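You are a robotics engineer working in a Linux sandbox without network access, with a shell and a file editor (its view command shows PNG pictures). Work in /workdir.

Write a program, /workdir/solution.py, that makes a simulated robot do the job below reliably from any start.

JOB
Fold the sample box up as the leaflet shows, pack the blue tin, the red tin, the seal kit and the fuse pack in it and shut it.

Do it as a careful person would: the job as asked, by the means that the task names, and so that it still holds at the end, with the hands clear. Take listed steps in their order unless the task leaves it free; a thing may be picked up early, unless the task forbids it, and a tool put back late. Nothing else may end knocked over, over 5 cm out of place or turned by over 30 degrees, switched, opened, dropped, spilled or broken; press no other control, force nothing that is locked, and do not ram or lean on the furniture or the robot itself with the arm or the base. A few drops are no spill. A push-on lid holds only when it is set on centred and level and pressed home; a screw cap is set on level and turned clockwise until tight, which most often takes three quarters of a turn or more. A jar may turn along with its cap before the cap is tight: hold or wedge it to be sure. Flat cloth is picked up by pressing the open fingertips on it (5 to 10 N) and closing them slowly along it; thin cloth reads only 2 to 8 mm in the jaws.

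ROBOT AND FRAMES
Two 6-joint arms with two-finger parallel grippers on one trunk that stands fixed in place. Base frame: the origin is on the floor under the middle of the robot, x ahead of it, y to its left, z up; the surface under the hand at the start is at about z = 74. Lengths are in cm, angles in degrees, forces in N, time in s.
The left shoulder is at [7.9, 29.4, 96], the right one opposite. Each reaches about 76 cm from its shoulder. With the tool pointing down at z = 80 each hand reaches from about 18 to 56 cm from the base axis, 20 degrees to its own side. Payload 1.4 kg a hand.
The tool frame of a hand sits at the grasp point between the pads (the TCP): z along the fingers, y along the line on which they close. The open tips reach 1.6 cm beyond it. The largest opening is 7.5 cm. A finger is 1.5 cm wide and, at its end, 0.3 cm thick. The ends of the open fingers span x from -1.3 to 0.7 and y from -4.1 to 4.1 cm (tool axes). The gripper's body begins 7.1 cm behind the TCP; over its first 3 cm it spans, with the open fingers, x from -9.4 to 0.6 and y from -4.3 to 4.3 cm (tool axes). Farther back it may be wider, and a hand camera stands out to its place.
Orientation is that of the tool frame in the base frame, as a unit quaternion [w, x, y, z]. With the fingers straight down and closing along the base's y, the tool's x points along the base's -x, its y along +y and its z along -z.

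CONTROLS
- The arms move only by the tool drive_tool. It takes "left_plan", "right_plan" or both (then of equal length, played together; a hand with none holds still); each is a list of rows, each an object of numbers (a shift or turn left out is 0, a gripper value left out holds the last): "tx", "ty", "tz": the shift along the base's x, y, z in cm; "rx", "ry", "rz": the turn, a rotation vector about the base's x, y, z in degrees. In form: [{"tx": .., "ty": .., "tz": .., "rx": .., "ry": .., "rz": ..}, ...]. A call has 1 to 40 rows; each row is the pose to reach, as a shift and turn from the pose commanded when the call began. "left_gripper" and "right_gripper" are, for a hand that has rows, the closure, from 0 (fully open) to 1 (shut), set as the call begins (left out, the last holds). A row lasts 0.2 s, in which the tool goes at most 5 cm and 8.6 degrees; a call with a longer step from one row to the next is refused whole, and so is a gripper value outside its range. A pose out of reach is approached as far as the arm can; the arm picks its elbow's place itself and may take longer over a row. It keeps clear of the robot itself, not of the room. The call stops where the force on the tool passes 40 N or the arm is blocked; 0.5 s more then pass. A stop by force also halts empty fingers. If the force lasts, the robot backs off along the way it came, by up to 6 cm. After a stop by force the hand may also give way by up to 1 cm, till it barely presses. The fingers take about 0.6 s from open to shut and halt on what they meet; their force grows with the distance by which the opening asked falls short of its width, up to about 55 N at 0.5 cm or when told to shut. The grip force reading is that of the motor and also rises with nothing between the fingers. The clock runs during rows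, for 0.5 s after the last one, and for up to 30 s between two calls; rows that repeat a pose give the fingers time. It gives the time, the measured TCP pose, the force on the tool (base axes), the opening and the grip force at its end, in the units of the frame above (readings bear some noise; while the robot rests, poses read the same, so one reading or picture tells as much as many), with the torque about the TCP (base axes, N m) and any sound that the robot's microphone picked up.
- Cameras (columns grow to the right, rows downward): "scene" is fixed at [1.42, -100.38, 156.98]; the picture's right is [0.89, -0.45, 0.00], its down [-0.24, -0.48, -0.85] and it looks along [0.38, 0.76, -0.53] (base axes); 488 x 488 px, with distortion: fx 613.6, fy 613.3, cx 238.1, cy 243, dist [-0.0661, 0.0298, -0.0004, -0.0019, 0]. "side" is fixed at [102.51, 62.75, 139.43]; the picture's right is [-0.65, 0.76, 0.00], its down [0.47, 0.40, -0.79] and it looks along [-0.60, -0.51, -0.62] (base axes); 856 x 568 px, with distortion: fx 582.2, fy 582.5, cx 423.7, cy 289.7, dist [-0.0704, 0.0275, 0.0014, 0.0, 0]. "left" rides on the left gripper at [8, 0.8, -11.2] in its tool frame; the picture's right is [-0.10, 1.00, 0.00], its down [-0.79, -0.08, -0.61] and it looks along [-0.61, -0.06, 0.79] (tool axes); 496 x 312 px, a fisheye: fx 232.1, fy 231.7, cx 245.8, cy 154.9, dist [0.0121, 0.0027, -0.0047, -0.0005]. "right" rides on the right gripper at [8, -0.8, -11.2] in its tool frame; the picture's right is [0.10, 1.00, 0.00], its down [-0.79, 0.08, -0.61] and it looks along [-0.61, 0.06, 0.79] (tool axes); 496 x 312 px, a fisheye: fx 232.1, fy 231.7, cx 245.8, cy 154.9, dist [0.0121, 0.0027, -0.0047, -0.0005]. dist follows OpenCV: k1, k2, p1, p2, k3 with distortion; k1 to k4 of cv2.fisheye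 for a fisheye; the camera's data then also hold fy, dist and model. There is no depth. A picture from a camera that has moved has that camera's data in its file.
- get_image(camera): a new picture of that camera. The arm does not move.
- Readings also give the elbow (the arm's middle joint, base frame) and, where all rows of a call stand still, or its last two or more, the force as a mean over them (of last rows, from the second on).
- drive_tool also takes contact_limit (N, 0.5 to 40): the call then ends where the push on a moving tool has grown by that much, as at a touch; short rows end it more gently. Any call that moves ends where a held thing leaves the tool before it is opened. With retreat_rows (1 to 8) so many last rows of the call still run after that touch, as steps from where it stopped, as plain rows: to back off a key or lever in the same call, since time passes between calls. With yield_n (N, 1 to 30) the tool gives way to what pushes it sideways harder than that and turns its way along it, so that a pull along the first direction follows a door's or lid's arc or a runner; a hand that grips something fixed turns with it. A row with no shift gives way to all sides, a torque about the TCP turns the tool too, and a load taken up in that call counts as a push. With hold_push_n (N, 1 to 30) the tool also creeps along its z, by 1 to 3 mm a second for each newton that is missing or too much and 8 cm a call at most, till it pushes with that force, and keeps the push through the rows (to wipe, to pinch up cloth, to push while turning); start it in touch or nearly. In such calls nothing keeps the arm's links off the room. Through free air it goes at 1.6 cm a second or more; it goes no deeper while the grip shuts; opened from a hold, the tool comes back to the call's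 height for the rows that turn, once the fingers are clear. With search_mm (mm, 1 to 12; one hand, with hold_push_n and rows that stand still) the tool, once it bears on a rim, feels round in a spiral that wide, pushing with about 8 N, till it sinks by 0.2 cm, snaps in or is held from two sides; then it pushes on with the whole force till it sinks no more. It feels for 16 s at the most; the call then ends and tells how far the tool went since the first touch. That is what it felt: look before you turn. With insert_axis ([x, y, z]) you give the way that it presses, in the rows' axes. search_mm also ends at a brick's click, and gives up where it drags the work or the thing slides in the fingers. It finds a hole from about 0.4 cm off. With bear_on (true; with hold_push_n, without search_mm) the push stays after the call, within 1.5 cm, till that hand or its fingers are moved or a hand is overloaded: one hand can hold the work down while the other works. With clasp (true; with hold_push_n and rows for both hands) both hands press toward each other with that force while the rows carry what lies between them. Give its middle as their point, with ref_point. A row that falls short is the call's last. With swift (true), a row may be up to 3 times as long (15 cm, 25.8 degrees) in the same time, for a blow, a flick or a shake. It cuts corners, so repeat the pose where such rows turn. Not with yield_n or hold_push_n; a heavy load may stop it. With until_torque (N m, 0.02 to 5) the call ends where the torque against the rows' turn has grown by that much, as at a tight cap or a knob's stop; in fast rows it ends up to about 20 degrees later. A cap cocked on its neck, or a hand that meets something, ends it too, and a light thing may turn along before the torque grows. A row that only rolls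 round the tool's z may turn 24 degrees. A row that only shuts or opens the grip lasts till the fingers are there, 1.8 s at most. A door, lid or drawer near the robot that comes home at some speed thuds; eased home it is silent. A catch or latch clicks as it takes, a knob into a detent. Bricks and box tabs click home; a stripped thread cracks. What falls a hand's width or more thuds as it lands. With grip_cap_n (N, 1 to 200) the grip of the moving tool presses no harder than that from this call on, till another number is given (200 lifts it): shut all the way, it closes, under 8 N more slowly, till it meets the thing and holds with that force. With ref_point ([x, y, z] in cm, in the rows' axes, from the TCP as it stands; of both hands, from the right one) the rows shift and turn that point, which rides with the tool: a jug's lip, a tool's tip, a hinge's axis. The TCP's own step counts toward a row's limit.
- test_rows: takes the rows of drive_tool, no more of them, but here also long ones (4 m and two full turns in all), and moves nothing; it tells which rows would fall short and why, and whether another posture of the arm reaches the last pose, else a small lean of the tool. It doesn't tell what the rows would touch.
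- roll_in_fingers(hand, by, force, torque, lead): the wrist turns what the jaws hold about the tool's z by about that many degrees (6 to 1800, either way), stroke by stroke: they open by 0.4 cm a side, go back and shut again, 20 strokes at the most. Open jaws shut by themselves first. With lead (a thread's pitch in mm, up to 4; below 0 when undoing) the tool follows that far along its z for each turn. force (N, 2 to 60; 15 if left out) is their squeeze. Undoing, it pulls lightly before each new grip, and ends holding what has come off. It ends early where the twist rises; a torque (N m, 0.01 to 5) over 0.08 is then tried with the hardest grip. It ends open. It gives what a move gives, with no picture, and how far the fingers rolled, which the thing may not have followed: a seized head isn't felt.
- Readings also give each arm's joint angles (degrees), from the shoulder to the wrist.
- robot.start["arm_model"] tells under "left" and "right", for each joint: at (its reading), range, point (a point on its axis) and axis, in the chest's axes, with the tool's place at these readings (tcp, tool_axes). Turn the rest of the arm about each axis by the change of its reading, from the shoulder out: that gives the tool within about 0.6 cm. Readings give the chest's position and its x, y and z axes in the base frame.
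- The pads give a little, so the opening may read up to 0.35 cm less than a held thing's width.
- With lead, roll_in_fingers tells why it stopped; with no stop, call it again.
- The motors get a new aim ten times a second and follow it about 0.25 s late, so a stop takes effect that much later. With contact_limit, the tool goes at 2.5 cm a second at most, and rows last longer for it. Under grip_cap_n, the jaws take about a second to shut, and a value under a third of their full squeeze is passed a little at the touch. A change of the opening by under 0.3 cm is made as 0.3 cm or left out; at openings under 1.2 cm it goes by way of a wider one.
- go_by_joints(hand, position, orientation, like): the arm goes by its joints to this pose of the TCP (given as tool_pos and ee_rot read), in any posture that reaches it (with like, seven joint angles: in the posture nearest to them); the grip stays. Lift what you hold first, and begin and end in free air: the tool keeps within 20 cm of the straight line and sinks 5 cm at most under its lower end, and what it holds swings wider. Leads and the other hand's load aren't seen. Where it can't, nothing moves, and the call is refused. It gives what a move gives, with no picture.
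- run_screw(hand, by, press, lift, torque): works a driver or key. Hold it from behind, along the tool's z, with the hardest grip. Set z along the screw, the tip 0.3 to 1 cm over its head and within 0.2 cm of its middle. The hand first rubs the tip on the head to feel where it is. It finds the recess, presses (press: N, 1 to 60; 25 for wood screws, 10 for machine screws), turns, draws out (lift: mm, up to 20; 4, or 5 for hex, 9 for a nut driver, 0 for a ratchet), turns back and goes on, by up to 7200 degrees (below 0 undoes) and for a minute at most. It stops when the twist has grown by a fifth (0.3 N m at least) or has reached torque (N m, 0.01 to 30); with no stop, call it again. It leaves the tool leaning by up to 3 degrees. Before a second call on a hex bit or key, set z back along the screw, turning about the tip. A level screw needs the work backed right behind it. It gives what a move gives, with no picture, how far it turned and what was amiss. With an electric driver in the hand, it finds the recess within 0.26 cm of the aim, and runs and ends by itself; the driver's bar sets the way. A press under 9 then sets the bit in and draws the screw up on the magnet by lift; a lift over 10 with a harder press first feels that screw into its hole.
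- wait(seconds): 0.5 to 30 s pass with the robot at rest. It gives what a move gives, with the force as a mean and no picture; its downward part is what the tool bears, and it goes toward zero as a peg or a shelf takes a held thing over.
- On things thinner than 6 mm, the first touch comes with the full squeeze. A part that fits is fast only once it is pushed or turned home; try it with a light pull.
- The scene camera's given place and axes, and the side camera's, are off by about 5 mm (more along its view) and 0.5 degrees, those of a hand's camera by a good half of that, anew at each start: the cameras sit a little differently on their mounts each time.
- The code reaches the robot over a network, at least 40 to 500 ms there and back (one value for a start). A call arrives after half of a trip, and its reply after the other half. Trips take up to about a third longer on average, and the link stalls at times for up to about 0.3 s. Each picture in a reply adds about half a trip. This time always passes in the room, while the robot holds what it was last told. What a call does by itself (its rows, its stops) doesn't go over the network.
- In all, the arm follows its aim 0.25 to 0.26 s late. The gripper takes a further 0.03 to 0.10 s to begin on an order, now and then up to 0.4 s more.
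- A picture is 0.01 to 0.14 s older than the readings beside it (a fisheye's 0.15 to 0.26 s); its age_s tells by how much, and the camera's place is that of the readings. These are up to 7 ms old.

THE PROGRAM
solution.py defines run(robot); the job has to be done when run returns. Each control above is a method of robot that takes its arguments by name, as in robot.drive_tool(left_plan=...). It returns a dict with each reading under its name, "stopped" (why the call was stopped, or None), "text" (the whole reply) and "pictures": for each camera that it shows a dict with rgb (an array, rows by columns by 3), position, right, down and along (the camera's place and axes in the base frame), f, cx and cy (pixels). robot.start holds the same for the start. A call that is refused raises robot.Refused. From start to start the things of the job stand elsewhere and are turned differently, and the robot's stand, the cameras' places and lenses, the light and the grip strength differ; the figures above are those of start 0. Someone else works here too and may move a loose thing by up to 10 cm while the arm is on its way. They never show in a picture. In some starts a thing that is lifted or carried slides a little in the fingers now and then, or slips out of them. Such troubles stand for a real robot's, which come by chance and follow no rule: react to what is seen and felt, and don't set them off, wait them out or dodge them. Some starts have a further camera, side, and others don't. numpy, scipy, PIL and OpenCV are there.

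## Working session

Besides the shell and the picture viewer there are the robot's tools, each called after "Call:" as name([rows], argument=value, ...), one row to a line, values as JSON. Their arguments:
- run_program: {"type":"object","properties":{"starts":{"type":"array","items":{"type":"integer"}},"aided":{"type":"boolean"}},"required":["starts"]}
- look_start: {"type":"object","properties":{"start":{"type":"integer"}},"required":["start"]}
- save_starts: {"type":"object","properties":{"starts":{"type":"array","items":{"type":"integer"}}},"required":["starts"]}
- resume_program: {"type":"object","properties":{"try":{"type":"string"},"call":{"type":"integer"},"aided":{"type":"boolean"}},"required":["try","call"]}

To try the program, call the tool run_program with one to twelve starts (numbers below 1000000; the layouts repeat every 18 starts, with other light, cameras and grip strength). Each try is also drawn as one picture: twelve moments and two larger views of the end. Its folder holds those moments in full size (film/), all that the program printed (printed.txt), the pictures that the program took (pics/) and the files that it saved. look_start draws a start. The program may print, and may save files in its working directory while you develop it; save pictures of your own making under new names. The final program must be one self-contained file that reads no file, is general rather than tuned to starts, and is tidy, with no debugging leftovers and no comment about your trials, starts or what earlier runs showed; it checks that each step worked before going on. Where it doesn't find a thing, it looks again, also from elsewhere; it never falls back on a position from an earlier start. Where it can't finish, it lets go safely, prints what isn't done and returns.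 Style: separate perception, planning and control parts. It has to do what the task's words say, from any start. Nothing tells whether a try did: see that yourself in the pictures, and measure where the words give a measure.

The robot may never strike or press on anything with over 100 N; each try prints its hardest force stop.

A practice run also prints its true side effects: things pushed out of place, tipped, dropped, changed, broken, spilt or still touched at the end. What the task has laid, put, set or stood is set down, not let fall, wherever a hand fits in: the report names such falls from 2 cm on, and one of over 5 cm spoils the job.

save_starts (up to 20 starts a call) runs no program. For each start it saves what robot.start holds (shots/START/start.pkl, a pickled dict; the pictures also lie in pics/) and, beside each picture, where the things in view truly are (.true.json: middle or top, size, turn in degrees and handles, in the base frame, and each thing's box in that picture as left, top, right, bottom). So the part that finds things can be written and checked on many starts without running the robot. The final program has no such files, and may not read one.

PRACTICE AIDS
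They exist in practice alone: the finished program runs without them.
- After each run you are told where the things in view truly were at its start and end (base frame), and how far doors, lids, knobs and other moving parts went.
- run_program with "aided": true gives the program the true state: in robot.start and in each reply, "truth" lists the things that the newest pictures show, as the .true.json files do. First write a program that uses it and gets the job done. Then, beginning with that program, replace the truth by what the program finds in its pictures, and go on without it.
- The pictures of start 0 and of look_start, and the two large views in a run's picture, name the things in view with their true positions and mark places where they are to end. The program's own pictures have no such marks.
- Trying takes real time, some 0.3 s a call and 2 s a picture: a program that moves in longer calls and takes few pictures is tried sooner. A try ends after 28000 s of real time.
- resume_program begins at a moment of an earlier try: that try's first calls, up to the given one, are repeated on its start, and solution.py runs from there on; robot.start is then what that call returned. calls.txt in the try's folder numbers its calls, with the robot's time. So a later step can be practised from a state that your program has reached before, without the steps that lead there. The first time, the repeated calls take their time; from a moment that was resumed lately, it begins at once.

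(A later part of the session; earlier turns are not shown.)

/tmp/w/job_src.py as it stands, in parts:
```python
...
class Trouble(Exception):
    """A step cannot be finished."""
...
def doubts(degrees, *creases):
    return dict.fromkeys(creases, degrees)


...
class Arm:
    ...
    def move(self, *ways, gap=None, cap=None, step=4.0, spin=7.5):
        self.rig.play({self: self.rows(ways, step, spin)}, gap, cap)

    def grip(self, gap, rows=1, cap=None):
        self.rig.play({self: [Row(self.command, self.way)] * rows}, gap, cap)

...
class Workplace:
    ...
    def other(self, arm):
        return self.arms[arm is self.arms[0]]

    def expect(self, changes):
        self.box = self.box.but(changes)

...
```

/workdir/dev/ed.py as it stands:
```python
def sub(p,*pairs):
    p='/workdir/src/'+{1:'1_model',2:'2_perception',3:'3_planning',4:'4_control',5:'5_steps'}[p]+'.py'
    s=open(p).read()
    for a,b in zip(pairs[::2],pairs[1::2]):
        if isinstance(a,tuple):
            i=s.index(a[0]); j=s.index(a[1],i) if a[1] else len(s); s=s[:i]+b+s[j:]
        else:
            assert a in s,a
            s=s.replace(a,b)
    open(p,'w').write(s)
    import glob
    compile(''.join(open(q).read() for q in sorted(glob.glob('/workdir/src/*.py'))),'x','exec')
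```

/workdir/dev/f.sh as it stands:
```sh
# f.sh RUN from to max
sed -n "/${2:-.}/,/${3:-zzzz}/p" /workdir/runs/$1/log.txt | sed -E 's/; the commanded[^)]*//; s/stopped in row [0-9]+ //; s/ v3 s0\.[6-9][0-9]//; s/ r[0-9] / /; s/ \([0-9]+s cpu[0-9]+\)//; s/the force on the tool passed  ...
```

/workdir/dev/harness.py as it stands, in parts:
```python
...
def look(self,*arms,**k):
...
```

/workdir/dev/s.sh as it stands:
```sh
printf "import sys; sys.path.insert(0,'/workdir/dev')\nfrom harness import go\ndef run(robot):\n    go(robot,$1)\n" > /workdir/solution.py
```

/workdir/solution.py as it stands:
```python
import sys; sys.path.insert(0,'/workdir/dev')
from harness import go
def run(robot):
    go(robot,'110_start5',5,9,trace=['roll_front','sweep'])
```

```bash
cd /workdir; cat > /tmp/e.py <<'E'
import sys; sys.path.insert(0,'/workdir/dev')
from ed import sub
sub(5,("    arm.move(*[way(box, a, moment=0.08)","def fold_ears"),'''    arm.move(*[way(box, a, moment=0.08) for a in (20, 45, 75, 105, 135, 161, 161) if a > angle])
    arm.move(way(box, 125), way(box, 88))
    held = arm.gap > 0.08
    arm.grip(2.5)
    arm.move(way(box, 88, 5))
    place.expect({name: 82})
    place.look(arm, place.other(arm), creases=doubts(25, name))
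    if not held or place.box[name] < 30:
        raise Trouble(f'the {name} does not stay in')
    place.expect({name: 82})


''',
"""    \"\"\"Fold an ear in. A front ear is left springing outward, so that it keeps close to the wall that rolls over it.\"\"\"
""","","""    peak, rest = {'front': (130, 65), 'back': (161, 82)}[end]
""","",
"if place.box[f'{side} {end} ear'] < 45:","if place.box[f'{side} {end} ear'] < 70:")
E
python3 /tmp/e.py; sh dev/s.sh "'110_start5',8,9,trace=['roll_front','sweep']"; cat > dev/r.sh <<'E'
# r.sh RUN: roll trace, last line of each source line only
sh /workdir/dev/f.sh $1 "${2:-.}" "${3:-== ck10}" 90 150 | sed -E 's/ r \[[-0-9.]+ +/ [/; s/ l \[[-0-9.]+ +/ [/; s/d\[[-0-9.]+ +/d[/; s/F\[[-0-9]+ +/F[/; s/ffe/e/; s/ nfe//'
E
```

```text
(no output)
```

Call:
resume_program(try="110_start5", call=427, aided=true)

```text
start 5: the program ran to its end; ended at 754 s after 53 calls; force stops 1, the hardest at 40 N; side effects: sample box front is still touched; sample box inner is still touched; picture: runs/112_start5/film.png
truly, at the start (base frame, cm): sample box middle [45.0, 7.1, 74.1], turned -4.0 degrees; blue tin middle [54.8, -21.1, 74.9], turned 52.0 degrees; sample box inside top [45.1, 7.2, 74.3], turned -4.0 degrees; red tin middle [27.6, -34.6, 74.9], turned -11.0 degrees; seal kit middle [62.6, 45.1, 74.9], turned -60.0 degrees; fuse pack middle [38.7, 50.0, 74.9], turned 84.0 degrees; sample box left lid wing middle [35.8, 30.9, 74.1], turned to 0.0 degrees (shut 90.0, open 0.0); sample box lid flap middle [47.6, 40.3, 74.1], turned to 0.0 degrees (shut 90.0, open 0.0); sample box lid middle [46.8, 29.7, 74.1], turned to 0.0 degrees (shut 90.0, open 0.0); sample box left back ear middle [33.9, 19.5, 74.1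], turned to 0.0 degrees (shut 90.0, open 0.0); sample box inner wall middle [43.7, -10.0, 74.1], turned to 0.0 degrees (shut 90.0, open 0.0); sample box wall top middle [43.9, -7.3, 74.1], turned to -0.0 degrees (shut 90.0, open 0.0)
truly, at the end (base frame, cm): sample box middle [34.5, -4.4, 74.2], turned -3.0 degrees; blue tin middle [52.1, -29.2, 74.9], turned 43.0 degrees; sample box inside top [34.5, -4.3, 74.3], turned -3.0 degrees; red tin middle [27.6, -34.6, 74.9], turned -11.0 degrees; seal kit middle [62.6, 45.1, 74.9], turned -60.0 degrees; fuse pack middle [38.7, 50.0, 74.9], turned 84.0 degrees; sample box inner wall middle [34.0, -12.9, 77.0], turned to 119.4 degrees (shut 90.0, open 0.0); sample box wall top middle [34.0, -13.2, 79.2], turned to 60.0 degrees (shut 90.0, open 0.0); sample box front wall middle [34.0, -13.5, 76.6], turned to 90.5 degrees (shut 90.0, open 0.0); sample box back wall middle [35.1, 7.2, 74.1], turned to 0.0 degrees (shut 90.0, open 0.0); sample box left front ear middle [27.2, -12.9, 76.7], turned to 90.0 degrees (shut 90.0, open 0.0); sample box left back ear middle [28.0, 5.1, 76.7], turned to 83.4 degrees (shut 90.0, open 0.0); sample box right front ear middle [40.8, -13.6, 76.7], turned to 90.0 degrees (shut 90.0, open 0.0); sample box right back ear middle [42.0, 4.5, 76.7], turned to 80.1 degrees (shut 90.0, open 0.0); sample box left side middle [24.7, -3.9, 76.6], turned to 87.9 degrees (shut 90.0, open 0.0); sample box right side middle [44.2, -4.9, 76.6], turned to 87.9 degrees (shut 90.0, open 0.0)
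truly, parts that move: sample box left lid wing turns from 90 (shut) to 0 (open) degrees: 0 at the start, 0 to 0.1 on the way, 0.1 at the end; sample box lid flap turns from 90 (shut) to 0 (open) degrees: 0 at the start, 0 to 0 on the way, 0 at the end; sample box lid turns from 90 (shut) to 0 (open) degrees: 0 at the start, 0 to 2.9 on the way, 0.1 at the end; sample box left back ear turns from 90 (shut) to 0 (open) degrees: 0 at the start, -3.3 to 160.1 on the way, 83.4 at the end; sample box inner wall turns from 90 (shut) to 0 (open) degrees: 0 at the start, 0 to 129.1 on the way, 119.4 at the end; sample box wall top turns from 90 (shut) to 0 (open) degrees: -0 at the start, -0.1 to 60.4 on the way, 60 at the end; sample box right side turns from 90 (shut) to 0 (open) degrees: 80.4 at the start, 75.1 to 91 on the way, 87.9 at the end; sample box right front ear turns from 90 (shut) to 0 (open) degrees: -3.1 at the start, -3.4 to 154.1 on the way, 90 at the end
FAIL lock the tabs
```

```bash
cd /workdir; sh dev/r.sh 112_start5
```

```text
 434 [-11.1 6.3] d[0.5 0.2] F[2 1] g5.89 f90 t3 i2 e 90 90 fs 78
 435 [-9.9 6.3] d[0.7 -0.2] F[5 1] g5.86 f93 t13 i10 e 105 118 fs 78
 436 [-9.2 6.1] d[0.4 -0.1] F[3 -5] g5.89 f96 t18 i12 e 122 125 fs 77
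 437 [-8.8 5.5] d[0.1 -0.1] F[3 -8] g5.92 f96 t30 i12 e 123 123 fs 76
 438 [-14.1 7.2] d[-0 -0.2] F[0 3] g5.89 f70 t14 i2 e 84 84 fs 76
 439 [-14.1 7.4] d[-0 0] F[0 0] g5.89 f70 t14 i2 e 84 84 fs 76
 440 [-10.7 7.9] d[0.9 0 ] F[2 1] g5.89 f90 t15 i3 e 91 91 fs 76
 441 [-11.3 7.9] d[0.3 0.1] F[-1 3] g5.89 f87 t15 i3 e 89 89 fs 76
 442 [-11.6 7.9] d[0.1 0 ] F[0 0] g5.89 f85 t15 i3 e 88 88 fs 76
 443 [-10.8 7.2] d[-0.9 -0.3] F[4 -2] g5.89 f91 t15 i3 e 93 93 fs 76
 444 [-10.2 7.2] d[-0.4 -0.4] F[4 0] g5.86 f92 t19 i5 e 98 98 fs 76
 445 [-10.1 7.3] d[-0.2 -0.2] F[3 0] g5.86 f93 t19 i5 e 103 103 fs 76
 446 [-9.9 7.4] d[0 -0.1] F[3 1] g5.86 f94 t20 i5 e 105 104 fs 76
 447 [-9.2 7.2] d[-0.2 0.3] F[4 -4] g5.89 f94 t26 i9 e 108 107 fs 76
 448 [-9 7 ] d[0 0.1] F[4 -4] g5.89 f94 t28 i10 e 109 109 fs 76
 449 [-8.5 6.4] d[0 0.3] F[2 -5] g5.89 f95 t38 i12 e 109 109 fs 75
 450 [-8.4 6.3] d[0.1 0.2] F[1 -5] g5.89 f95 t41 i12 e 109 109 fs 75
 451 [-8 5.6] d[0.1 0.5] F[1 -8] g5.92 f95 t52 i14 e 114 114 fs 77
 452 [-8 5.4] d[0.2 0.3] F[1 -9] g5.89 f94 t55 i14 e 115 115 fs 78
 453 [-8 5.3] d[0.2 0.2] F[0 -10] g5.89 f94 t56 i14 e 116 116 fs 78
 454 [-8 5.1] d[0.2 0.1] F[0 -12] g5.89 f94 t57 i14 e 116 116 fs 79
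 455 [-7.6 5.2] d[0 1.3] F[5 -17] g5.38 f94 t60 i16 e 118 118 fs 80
 456 [-7.6 5 ] d[0 1.1] F[4 -20] g5.38 f94 t60 i19 e 118 118 fs 81
 457 [-7.6 5 ] d[0 1] F[4 -20] g5.38 f94 t60 i21 e 118 118 fs 81
 458 [-7.6 4.9] d[0 1] F[1 -19] g5.38 f93 t60 i22 e 119 119 fs 82
 459 [-7.4 5 ] d[0.4 2.2] F[4 -25] g4.86 f93 t59 i25 e 119 119 fs 83
 460 [-7.5 4.9] d[0.2 2 ] F[1 -24] g4.86 f93 t59 i27 e 119 119 fs 83
 461 [-7.6 4.8] d[0.2 2 ] F[0 -24] g4.86 f93 t59 i28 e 119 119 fs 84
 462 [-7.6 4.8] d[0.1 1.9] F[-1 -25] g4.86 f92 t59 i30 e 119 119 fs 84
 463 [-7.4 4.8] d[0.7 2.8] F[1 -25] g4.35 f92 t59 i32 e 119 119 fs 85
 464 [-7.5 4.7] d[0.6 2.7] F[-4 -25] g4.35 f92 t59 i32 e 119 119 fs 85
 465 [-7.5 4.7] d[0.6 2.7] F[-2 -26] g4.35 f92 t60 i33 e 119 119 fs 85
 466 [-7.6 4.7] d[0.5 2.7] F[-2 -25] g4.35 f92 t60 i34 e 119 119 fs 86
 467 [-7.3 4.8] d[1.4 3.4] F[2 -21] g3.30 f91 t45 i56 e 117 117 fs 88
 468 [-7.3 4.8] d[1.3 3.4] F[1 -20] g3.17 f91 t43 i60 e 117 117 fs 88
 469 [-8.5 4.5] d[0.2 3.1] F[3 -20] g0.77 f91 t40 i129 e 90 90 fs 91
== ck9 n469 t740 roll the front wall over (34.6,-3.8,-4) f91 t40 i129 fs 91 e 90 fbe 80 ns 91 90 nbe 84
 TEXT 471 742.7 ['(right hand): LEFT
 anchor 472 right 0.9s [0 0 0] 
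 TEXT 475 751.8 ['(right hand): FORCE 40 N 
 anchor 476 right 1.0s [0 0.1 0.1] 
FAIL 9 lock the tabs n 476 Trouble(' ((right hand): FORCE 40 N )') (34.5,-4.4,-3) f90 t60 i119 fs 88 e 90 fbe 80 ns 88 90 nbe 83
['click_home:1754', 'move:1118', 'g:87', 'play:1180']
```

```bash
cd /workdir; for s in 1 2 5 6 7; do echo "--- $s"; sed -n '/== ck3/,/== ck5/p' runs/110_start$s/log.txt | grep -E " L[0-9]+ |look.* [nf]s " | awk '/ L[0-9]+ /{a=$0; next} {if (a!="") print a, "=>", $0; a=""}' | sed -E 's/ L[0-9]+ r//; s/look [0-9]+ v. s0... (e\([^)]*\)) at\([^)]*\)/\1/; s/ [nf]fe.*//; s/^ +//' | awk '{ if ($0 ~ /s 1[0-9][0-9]/) print}' | cut -c1-130; done; sed -n 322,333p src/5_steps.py
```

```text
--- 1
148 [-9.3 -5.7 1.1] d[-0.7 -0.6 0.1] r2 F[5 1 -24] g1.93 ns 134 =>  e(1.3,0.2,1) ns 78/77
163 [-7.4 -5.6 1.4] d[-0.7 -0.5 0.1] r2 F[4 2 -24] g3.23 ns 141 =>  e(1.3,0.1,1) ns 84/83
235 [7.1 -5.1 1.8] d[-0.2 0.2 0.1] r2 F[-1 0 -26] g4.04 fs 100 ns 83 =>  e(1.3,-0.0,1) fs 56/56
249 [4.7 -4.9 1.4] d[-0.2 0.2 0.2] r2 F[-1 1 -26] g2.61 fs 140 ns 83 =>  e(1.1,0.0,1) fs 83/81
--- 2
131 [-8.6 -5.9 1.3] d[-0.8 -0.6 0.4] r2 F[7 1 -24] g1.77 ns 136 =>  e(0.4,0.6,1) ns 78/78
148 [-8 -5.8 1.7] d[-0.7 -0.6 0.4] r3 F[-1 0 -24] g3.29 ns 127 =>  e(0.5,0.5,1) ns 81/80
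164 [-6.6 -6 1.5] d[-0.8 -0.6 0.4] r3 F[4 1 -24] g3.13 ns 144 =>  e(0.4,0.6,1) ns 85/85
250 [6.7 -5.4 1.2] d[0 0.1 0.2] r2 F[-1 2 -27] g1.89 fs 134 ns 84 =>  e(0.3,0.3,1) fs 79/77
265 [5.3 -5.4 1.6] d[0.5 0.1 0.3] r2 F[-3 1 -24] g3.15 fs 135 ns 84 =>  e(0.2,0.5,0) fs 80/78
283 [7 -5.1 1.5] d[0.5 0.4 0.3] r3 F[-3 1 -24] g2.74 fs 122 ns 84 =>  e(0.1,0.5,1) fs 83/82
--- 5
146 [-8.8 -5.5 1.5] d[-1.8 -0.7 0.6] r5 F[5 0 -24] g1.79 ns 128 =>  e(-0.3,-0.1,1) ns 72/72
161 [-6 -5.4 1.7] d[-0.8 -0.6 0.4] r3 F[5 0 -24] g3.14 ns 142 =>  e(-0.2,-0.1,1) ns 83/83
237 [7.5 -4.6 1.3] d[0.2 0.4 0.4] r1 F[-2 0 -26] g2.11 fs 128 ns 83 =>  e(-0.2,-0.1,0) fs 75/74
255 [9 -4.1 1.8] d[0.4 0.7 0.5] r3 F[-2 1 -25] g3.20 fs 104 ns 83 =>  e(-0.3,-0.0,0) fs 80/78
277 [8.4 -4.1 1.9] d[0.4 0.5 0.6] r3 F[-2 3 -26] g2.98 fs 112 ns 83 =>  e(-0.6,-0.3,1) fs 84/80
--- 6
146 [-8.7 -5.7 1.3] d[-0.9 -0.4 0.4] r3 F[4 1 -24] g1.81 ns 135 =>  e(0.4,0.5,1) ns 78/78
161 [-6.7 -5.8 1.6] d[-0.8 -0.4 0.3] r2 F[6 1 -25] g3.42 ns 141 =>  e(0.5,0.4,1) ns 83/83
247 [6.8 -5.5 1.1] d[0.2 -0.1 0.2] r1 F[-3 0 -25] g1.99 fs 134 ns 83 =>  e(0.4,0.3,1) fs 79/78
262 [4.7 -5.4 1.6] d[0 0 0.3] r1 F[-1 1 -26] g3.17 fs 142 ns 83 =>  e(0.2,0.4,1) fs 85/84
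--- 7
157 [-8.7 -6.2 1.3] d[-0.7 -0.8 0.3] r3 F[7 2 -24] g2.00 ns 137 =>  e(0.9,0.5,1) ns 78/79
174 [-7.4 -6.1 1.6] d[-0.8 -0.8 0.3] r3 F[-2 -3 -24] g3.19 ns 138 =>  e(0.9,0.4,1) ns 80/81
189 [-7 -6 1.6] d[-0.9 -0.7 0.3] r2 F[2 0 -24] g2.99 ns 144 =>  e(0.9,0.4,1) ns 85/85
264 [6.3 -5.4 1.1] d[0.1 0.2 0.2] r2 F[-2 1 -27] g2.09 fs 132 ns 85 =>  e(0.8,0.4,1) fs 79/76
279 [4.3 -5.3 1.6] d[0 0.2 0.3] r1 F[-2 2 -26] g3.22 fs 141 ns 85 =>  e(0.7,0.7,1) fs 85/83
        station = (place.edge + 13, *FOR_NEAR_SIDE[1:]) if overhanging else FOR_NEAR_SIDE
    for count in range(12):
        if place.box.distance(place.box.placed(*station)) > (3 if count else 1.4):
            slide_blank(place, station)
        watch = brace_way(place.box.placed(*station), 22, -V, 13)
        if norm(place.back.way.tip - watch.tip) > 1:
            place.travel(place.back, watch, 0, 15)
        place.approach(place.front, lambda box: Bite(box, EDGES[name], box[name]).way(height=8), OPEN,
                       helpers=[place.back], creases=creases)
        angle = place.box[name]
        folds += angle > 66
        if angle > 84 - min(folds, 6):
```

```bash
cd /workdir; ls; wc -l src/*; cat dev/s.sh; cat dev/harness.py; ls runs | tail -20
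```

```text
dev
job_src.py
log.txt
pics
runs
shots
solution.py
src
start0
view
  238 src/1_model.py
  394 src/2_perception.py
  407 src/3_planning.py
  234 src/4_control.py
  777 src/5_steps.py
 2050 total
printf "import sys; sys.path.insert(0,'/workdir/dev')\nfrom harness import go\ndef run(robot):\n    go(robot,$1)\n" > /workdir/solution.py
import re,sys,glob,pickle,time,traceback,os,types
import numpy as np
job=types.ModuleType('job'); sys.modules['job']=job
SRC=''.join(open(p).read() for p in sorted(glob.glob('/workdir/src/*.py')))
open('job_src.py','w').write(SRC)
exec(compile(SRC,'job_src.py','exec'),job.__dict__)
from job import *
np.set_printoptions(precision=1,suppress=True,linewidth=200)
LOG=open('log.txt','a')
def log(*a): print(re.sub(r'\[ ','[',re.sub(r'\.(?=[ \]])','',re.sub(' +',' ',' '.join(map(str,a))))),file=LOG,flush=True)
NAMES={'front':'front wall','top':'wall top','inner':'inner wall','back':'back wall','lid':'lid','flap':'lid flap'}
class Spy:
    def __init__(s,r,n=0): s.r=r; s.start=r.start; s.n=n; s.truth={}; s.t=0; s.take(r.start); s.n=n; s.pics=0
    def take(s,r):
        s.n+=1; s.t=r.get('t',s.t)
        for t in r.get('truth',[]): s.truth[t['name']]=dict(t,n=s.n)
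        return r
    def __getattr__(s,k):
        if k=='Refused': return s.r.Refused
        def f(**a):
            t0=s.t
            try: r=s.take(getattr(s.r,k)(**a)); s.pics+=k=='get_image'
            except s.r.Refused as e: log('  REFUSED',s.n,k,str(e)[:200]); raise
            if k=='go_by_joints': log('  anchor',s.n,a['hand'],'%.1fs'%(s.t-t0),vec(*r[a['hand']+'_tool_pos'])-a['position'],r['stopped'] or '')
            if k in('drive_tool','wait'):
                extra=[l for l in r['text'].split('\n') if not l.startswith(('t:','left_','right_','chest','left joints','right joints','stops so'))]
                if extra: log('  TEXT',s.n,r['t'],[l.replace('hand out of reach, approached as far as the arm can','SHORT')[:170] for l in extra])
            if k=='test_rows' and('short' in r['text'] or VERB>2): log('  TEST',r['text'][:200].replace('\n',' '))
            return r
        return f
    def crease(s,c,mirror=1):
        if c not in NAMES:
            side,rest=c.split(' ',1); n=('right ' if (side=='far')==(mirror>0) else 'left ')+rest.replace('wing','lid wing')
        else: n=NAMES[c]
        t=s.truth.get('sample box '+n); return None if t is None else t['now']
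VERB=1; SPY=None; PLACE=None
def tbox(place):
    b=SPY.truth['sample box']; box=Box.flat(*b['centre'][:2],b['yaw'])
    for c in CREASES: box[c]=SPY.crease(c,box.mirror) or 0.
    if b['tilt']>1:
        box['tilt']=b['tilt']; d=np.array(b['centre'])-box.world(Z*.15); box['x']+=d[0]; box['y']+=d[1]
    return box
def short(c): return ''.join(w[0] for w in c.split()) if ' ' in c else c
def state(place,only=None):
    if not SPY.truth: return ''
    b=tbox(place); return f"({b['x']:.1f},{b['y']:.1f},{b['yaw']:.0f}"+(f",t{b['tilt']}" if b['tilt'] else '')+') '+' '.join(f'{short(c)} {b[c]:.0f}' for c in only or CREASES if abs(b.get(c,0))>.5)
def st(tag,arm=None,only=None):
    x=''
    if arm and SPY.truth:
        b=tbox(PLACE); F=-np.array(PLACE.rig.reply[arm.hand+'_ft_force'])@b.frame()[0]
        P=arm.pose(); x=f'{arm.hand[0]} {b.local(P.tip)} d{(P.tip-arm.way.tip)@b.frame()[0]} r{norm(turn_of(P.axes@arm.way.axes.T)):.0f} F{np.int32(np.round(F))} g{arm.gap:.2f}'
    log('  ',tag,x,state(PLACE,only).split(') ',1)[-1] if only and arm else state(PLACE,only))
job.st=st; job.log=log
_look=Workplace.look
def look(self,*arms,**k):
    before=self.box; n0=SPY.n; t0=time.time(); views=[]; ov=self.view
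    self.view=lambda *a,**kk:(views.append(ov(*a,**kk)),views[-1])[1]
    try: fit=_look(self,*arms,**k)
    finally: del self.view
    b=self.box; cr=k.get('creases') or ()
    if SPY.truth:
        t=tbox(self); e=(t.world(NONE)-b.world(NONE))@t.frame()[0]
        if cr or norm(e-getattr(self,'e0',0))>.35 or fit.support<.6 or VERB>1: log(f" look {SPY.n} v{len(views)} s{fit.support:.2f} e({e[0]:.1f},{e[1]:.1f},{wrap(t['yaw']-b['yaw']):.0f}) at({t['x']:.1f},{t['y']:.1f},{t['yaw']:.0f})",*[f'{short(c)} {b[c]:.0f}/{t[c]:.0f}' for c in cr])
        self.e0=e
    else:
        t=None
        if cr or fit.support<.6: log(f" look {SPY.n} v{len(views)} s{fit.support:.2f} at({b['x']:.1f},{b['y']:.1f},{b['yaw']:.0f})",*[f'{short(c)} {b[c]:.0f}' for c in cr])
    os.makedirs('looks',exist_ok=True)
    pickle.dump(dict(before=dict(before),after=dict(b),truth=t and dict(t),k=k,n=(n0,SPY.n),cams=[(v.position,v.axes,v.slack,v.raw) for v in views]),open(f'looks/{SPY.n}.pkl','wb'))
    return fit
Workplace.look=look
_vi=View.__init__
def vi(s,p,slack): _vi(s,p,slack); s.raw={k:(cv2.imencode('.jpg',v[...,::-1],[1,95])[1] if k=='rgb' else v) for k,v in p.items()}
View.__init__=vi
Rig.__getstate__=lambda s:{k:v for k,v in s.__dict__.items() if k!='robot'}
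def wrapf(name,after):
    f=getattr(job,name)
    def g(*a,**k):
        r=f(*a,**k); after(r,*a,**k); return r
    setattr(job,name,g)
wrapf('fit_arms',lambda r,*a:log(' calib',r[0][:,0],r[0][:,1].round(2).tolist(),'misfit %.2f'%r[2],[len(s) for s in a[1]]))
TRACE=()
ONLY={'sweep':['front','top','inner','far front ear','near front ear','far side'],'bite':['far side','near side','top','inner'],'roll_front':['front','top','inner','far front ear','near front ear','far side'],'crease_top':['front','top','inner','far front ear','far side'],'click_home':['front','top','inner'],'crease_over':['back','lid','flap','far wing','near wing']}
def traced(name):
    f=getattr(Rig,name)
    def g(s,*a,**k):
        try: return f(s,*a,**k)
        finally:
            fr=[x for i,x in enumerate(traceback.extract_stack()) if not i or x.filename=='job_src.py' and x.name not in('move','grip','play','both','settle')][-1]
            if SPY and SPY.truth and (fr.name in TRACE or name=='wait' and fr.name in('bite','crease_over')):
                arm=list(a[0])[0] if name=='play' else s.last
                st(f'{SPY.n} L{fr.lineno}',arm,ONLY.get(fr.name) or ([c for c in CREASES if 'ear' in c.split() or 'side' in c] if 'ear' in fr.name else ['back','lid','flap']))
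            if name=='play': s.last=list(a[0])[0]
    setattr(Rig,name,g)
traced('play'); traced('wait')
def thing_err(n,t):
    x=SPY.truth.get(n)
    return f'{n} {t.foot[:2]}'+(f" e{np.array(x['centre'][:2])-t.foot[:2]} {0 if t.kind.round else wrap(2*(x['yaw']-t['yaw']))/2:.0f}" if x else '')
wrapf('look_closely',lambda r,p,arm,n:log(' close',r,n in p.things and thing_err(n,p.things[n])))
wrapf('pick',lambda r,p,n,*a,**k:log(' pick',n,r and (r.arm.hand,round(r.heading),r.slant,r.arm.gap)))
wrapf('set_down',lambda r,p,a,foot,h:log(' set',*[thing_err(n,t) for n,t in p.things.items() if norm(t.foot-foot)<.1]))
def fix(place,u=.3,v=.4):
    t=tbox(place); p=t.world(vec(-u,-v,0)); place.box=place.box.but(x=p[0],y=p[1])
def go(robot,src=None,first=0,last=99,verb=1,retry=False,trace=(),pre=None):
    """src: try folder holding the checkpoint made after step first-1"""
    global SPY,VERB,PLACE,TRACE; VERB=verb; TRACE=trace
    if src:
        place,n,truth=pickle.load(open(f'/workdir/runs/{src}/ck{first}.pkl','rb')); SPY=Spy(robot,n); SPY.truth={**truth,**SPY.truth}; place.rig.robot=SPY
        pickle.dump((place,n,truth),open(f'ck{first}.pkl','wb'))
    else: SPY=Spy(robot); place=Workplace(SPY)
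    PLACE=place
    for a in place.arms:
        if not hasattr(a,'trim'): a.trim=NONE
        if not hasattr(a,'bracing'): a.bracing=bool(a is place.back and a.way.force.any())
    if pre: exec(pre,globals(),{'place':place})
    job.print=lambda *a:(log('PRINT',SPY.n,*a,state(place)),[st(x.hand,x,['x']) for x in place.arms if SPY.truth and x.way.position[2]<90],print(*a))
    for i,step in enumerate(job.STEPS):
        name,fn,args=step[:3]
        if not first<=i<=last: continue
        t0=time.time(); c0=time.process_time()
        try:
            if not retry: fn(place,*args)
            elif not job.attempt(place,step,retry): raise Trouble('gave up')
        except Exception as e:
            log('FAIL',i,name,'n',SPY.n,repr(e),state(place)); log(''.join(traceback.format_tb(e.__traceback__)[-3:])[-700:] if not isinstance(e,Trouble) else [f'{f.name}:{f.lineno}' for f in traceback.extract_tb(e.__traceback__)[1:]])
            for c in list(place.fixed)+['left','right']: SPY.get_image(camera=c)
            print('FAIL',name); return place
        pickle.dump((place,SPY.n,SPY.truth),open(f'ck{i+1}.pkl','wb'))
        log(f'== ck{i+1} n{SPY.n} t{SPY.t:.0f} ({time.time()-t0:.0f}s cpu{time.process_time()-c0:.0f}) {name}',state(place))
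        if name=='find the things': log('  ',[thing_err(n,t) for n,t in place.things.items()],'edge',place.edge)
    return place
099_start4
099_start8
100_start4
101_start4
102_start0
103_start0
104_start0
105_start0
106_start0
107_start0
108_start0
109_start0
110_start1
110_start2
110_start3
110_start5
110_start6
110_start7
111_start5
112_start5
```

```bash
cd /workdir; cat src/1_model.py
```

```text
"""Fold the sample box as its leaflet shows, pack the four things in it and shut it.

Parts: geometry and models, perception, planning, control, and the steps of the job.
Lengths are in cm, angles in degrees, forces in N and torques in N m.
"""
import copy
import re
from collections import namedtuple

import cv2
import numpy as np
from scipy.optimize import least_squares
from scipy.spatial import cKDTree
from scipy.spatial.transform import Rotation


class Trouble(Exception):
    """A step cannot be finished."""


# =============================================================================
# Geometry
# =============================================================================

TABLE = 74.0
X, Y, Z = np.eye(3)
NONE = np.zeros(3)


def vec(*parts):
    return np.array(parts, float)


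def norm(a):
    return np.linalg.norm(a, axis=-1)


def unit(a):
    return np.asarray(a, float) / (norm(a)[..., None] + 1e-12)


def sin(degrees):
    return np.sin(np.radians(degrees))


def cos(degrees):
    return np.cos(np.radians(degrees))


def atan(y, x):
    return np.degrees(np.arctan2(y, x))


def wrap(degrees):
    return (degrees + 180) % 360 - 180


def turn(vector):
    """Rotation matrix of a rotation vector."""
    return cv2.Rodrigues(np.radians(np.asarray(vector, float)))[0]


def turn_of(matrix):
    """Rotation vector of a rotation matrix."""
    return np.degrees(Rotation.from_matrix(matrix).as_rotvec())


def lean(degrees, toward):
    """The direction that points down, leaning toward a level direction."""
    return unit(toward) * sin(degrees) - Z * cos(degrees)


def along_outline(outline, step):
    """Points along a closed outline, at most step apart, with the outline's direction at each."""
    points, directions = [], []
    for a, b in zip(outline, np.roll(outline, -1, 0)):
        count = int(np.ceil(norm(b - a) / step))
        points += [a + (b - a) * i / count for i in range(count)]
        directions += [unit(b - a)] * count
    return np.array(points), np.array(directions)


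# =============================================================================
# Models of the box and of the things that go in it
# =============================================================================
# Box axes: the origin lies on the table under the middle of the base, U points away from
# the robot and V toward the lid. The blank is symmetric, so one whose lid lies to the right
# is the mirror image of one whose lid lies to the left.

U, V = X, Y
CARD = 0.3
HALF_WIDTH, HALF_DEPTH, WALL = 9.65, 9.15, 4.92
EAR_CREASE, WING_CREASE, LID = 8.82, 9.2, 17.29
FRONT_RIDGE = -8.85
SIDES = {'far': 1, 'near': -1}
ENDS = {'front': -1, 'back': 1}

Panel = namedtuple('Panel', 'parent crease outward outline')


def _panels():
    def panel(parent, crease, outward, outline):
        return Panel(parent, vec(*crease, CARD / 2), outward, np.array([(u, v, CARD / 2) for u, v in outline]))

    def middle(parent, outward, v, half):
        return panel(parent, (0, v), outward, half + [(-u, w) for u, w in half[::-1]])

    panels = {
        'base': middle(None, V, 0, [(9.65, -9.15), (9.65, 9.15)]),
        'front': middle('base', -V, -9.15, [(9.65, -14.07), (9.65, -9.15)]),
        'top': middle('front', -V, -14.07, [(9.4, -14.74), (9.4, -14.07)]),
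        'inner': middle('top', -V, -14.74, [(3.6, -19.55), (3.65, -19.85), (6.9, -19.85), (6.95, -19.55),
                                            (9.05, -19.55), (9.35, -14.74)]),
        'back': middle('base', V, 9.15, [(9.65, 9.15), (9.65, 14.07)]),
        'lid': middle('back', V, 14.07, [(9.2, 14.07), (9.2, 31.36)]),
        'flap': middle('lid', V, 31.36, [(8.65, 31.36), (7.55, 35.35)])}
    for side, sign in SIDES.items():
        for name, parent, (u0, v0), outward, outline in (
                ('side', 'base', (9.65, 0), U * sign, [(9.65, -8.82), (14.58, -8.82), (14.58, 8.82), (9.65, 8.82)]),
                ('front ear', side + ' side', (0, -8.82), -V,
                 [(9.95, -14.9), (13.3, -14.9), (14.4, -12.9), (14.4, -8.82), (9.95, -8.82)]),
                ('back ear', side + ' side', (0, 8.82), V,
                 [(9.95, 8.82), (14.4, 8.82), (14.4, 12.5), (13.4, 14.45), (9.95, 14.45)]),
                ('wing', 'lid', (9.2, 0), U * sign,
                 [(9.2, 14.6), (10.4, 15.25), (11.8, 16.7), (13.3, 19.05), (13.3, 29.0), (9.2, 30.6)])):
            panels[f'{side} {name}'] = panel(parent, (u0 * sign, v0), outward, [(u * sign, v) for u, v in outline])
    return panels


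PANELS = _panels()
CREASES = list(PANELS)[1:]


def _surface(outline):
    grid = np.mgrid[-14:15:2, -19:36:2].reshape(2, -1).T
    inside = [(u, v, CARD / 2) for u, v in grid.tolist() if cv2.pointPolygonTest(np.float32(outline[:, :2]), (u, v), False) > 0]
    return np.vstack([along_outline(outline, 1.5)[0], np.reshape(inside, (-1, 3))])


class Box(dict):
    """Place of the box (x, y, yaw), its tilt about the foot of the front or the back wall, and the angle of each crease."""

    RIMS = [along_outline(panel.outline, 2.5)[0] for panel in PANELS.values()]
    SURFACES = [_surface(panel.outline) for panel in PANELS.values()]

    @classmethod
    def flat(cls, x, y, yaw):
        return cls(dict.fromkeys(CREASES, 0.0), x=x, y=y, yaw=wrap(yaw), tilt=0.0)

    def but(self, changes=(), **more):
        box = Box(self)
        box.update(changes, **more)
        return box

    @property
    def mirror(self):
        return 1 if abs(wrap(self['yaw'])) < 90 else -1

    def placed(self, x, y, yaw):
        """This box at a place that is given for a lid lying to the left."""
        yaw = yaw if self.mirror > 0 else 180 - yaw
        return self.but(x=x, y=y * self.mirror, yaw=self['yaw'] + wrap(yaw - self['yaw']))

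    def frame(self):
        """Axes and origin of the box in the base frame."""
        level = turn(Z * self['yaw']) * [self.mirror, 1, 1]
        axes = level @ turn(U * self['tilt'])
        return axes, vec(self['x'], self['y'], TABLE) + (level - axes) @ V * -np.sign(self['tilt']) * (HALF_DEPTH + CARD / 2)

    def world(self, point):
        axes, origin = self.frame()
        return origin + np.asarray(point) @ axes.T

    def local(self, point):
        axes, origin = self.frame()
        return (point - origin) @ axes

    def panel_frames(self):
        """For each panel, the turn and the shift that take it from the flat blank to where it is."""
        frames = {'base': self.frame()}
        for name in CREASES:
            panel = PANELS[name]
            axes, origin = frames[panel.parent]
            out, c, s = panel.outward, cos(self[name]), sin(self[name])
            fold = np.eye(3) + (c - 1) * (np.outer(out, out) + np.outer(Z, Z)) + s * (np.outer(Z, out) - np.outer(out, Z))
            frames[name] = axes @ fold, origin + axes @ (panel.crease - fold @ panel.crease)
        return list(frames.values())

    def outlines(self):
        return [rim @ axes.T + origin for rim, (axes, origin) in zip(self.RIMS, self.panel_frames())]

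    def surface(self):
        return np.vstack([points @ axes.T + origin for points, (axes, origin) in zip(self.SURFACES, self.panel_frames())])

    def distance(self, other):
        """How far the base or the lid would have to move to lie as in the other box."""
        return max(norm(self.world(V * v) - other.world(V * v)) for v in (-12, 22))


Kind = namedtuple('Kind', 'length width round')
THING_HEIGHT = 1.8
THINGS = {'blue tin': Kind(5.5, 5.5, True), 'red tin': Kind(5.5, 5.5, True),
          'seal kit': Kind(7.0, 4.6, False), 'fuse pack': Kind(6.2, 4.0, False)}


class Thing(dict):
    """Place of a tin or a pack: name, x, y, yaw of its length, and z of its foot."""

    def but(self, changes=(), **more):
        thing = Thing(self)
        thing.update(changes, **more)
        return thing

    @property
    def kind(self):
        return THINGS[self['name']]

    @property
    def foot(self):
        return vec(self['x'], self['y'], self['z'])

    @property
    def in_tray(self):
        return self['z'] > TABLE

    @property
    def radius(self):
        return (self.kind.length if self.kind.round else np.hypot(self.kind.length, self.kind.width)) / 2

    def corners(self):
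        if self.kind.round:
            ring = [(cos(a), sin(a), 0) for a in range(0, 360, 20)]
        else:
            ring = [(1, 1, 0), (1, -1, 0), (-1, -1, 0), (-1, 1, 0)]
        ring = np.array(ring) * vec(self.kind.length / 2, self.kind.width / 2, 0) @ turn(Z * self['yaw']).T
        return np.vstack([ring, ring + Z * THING_HEIGHT]) + self.foot
```

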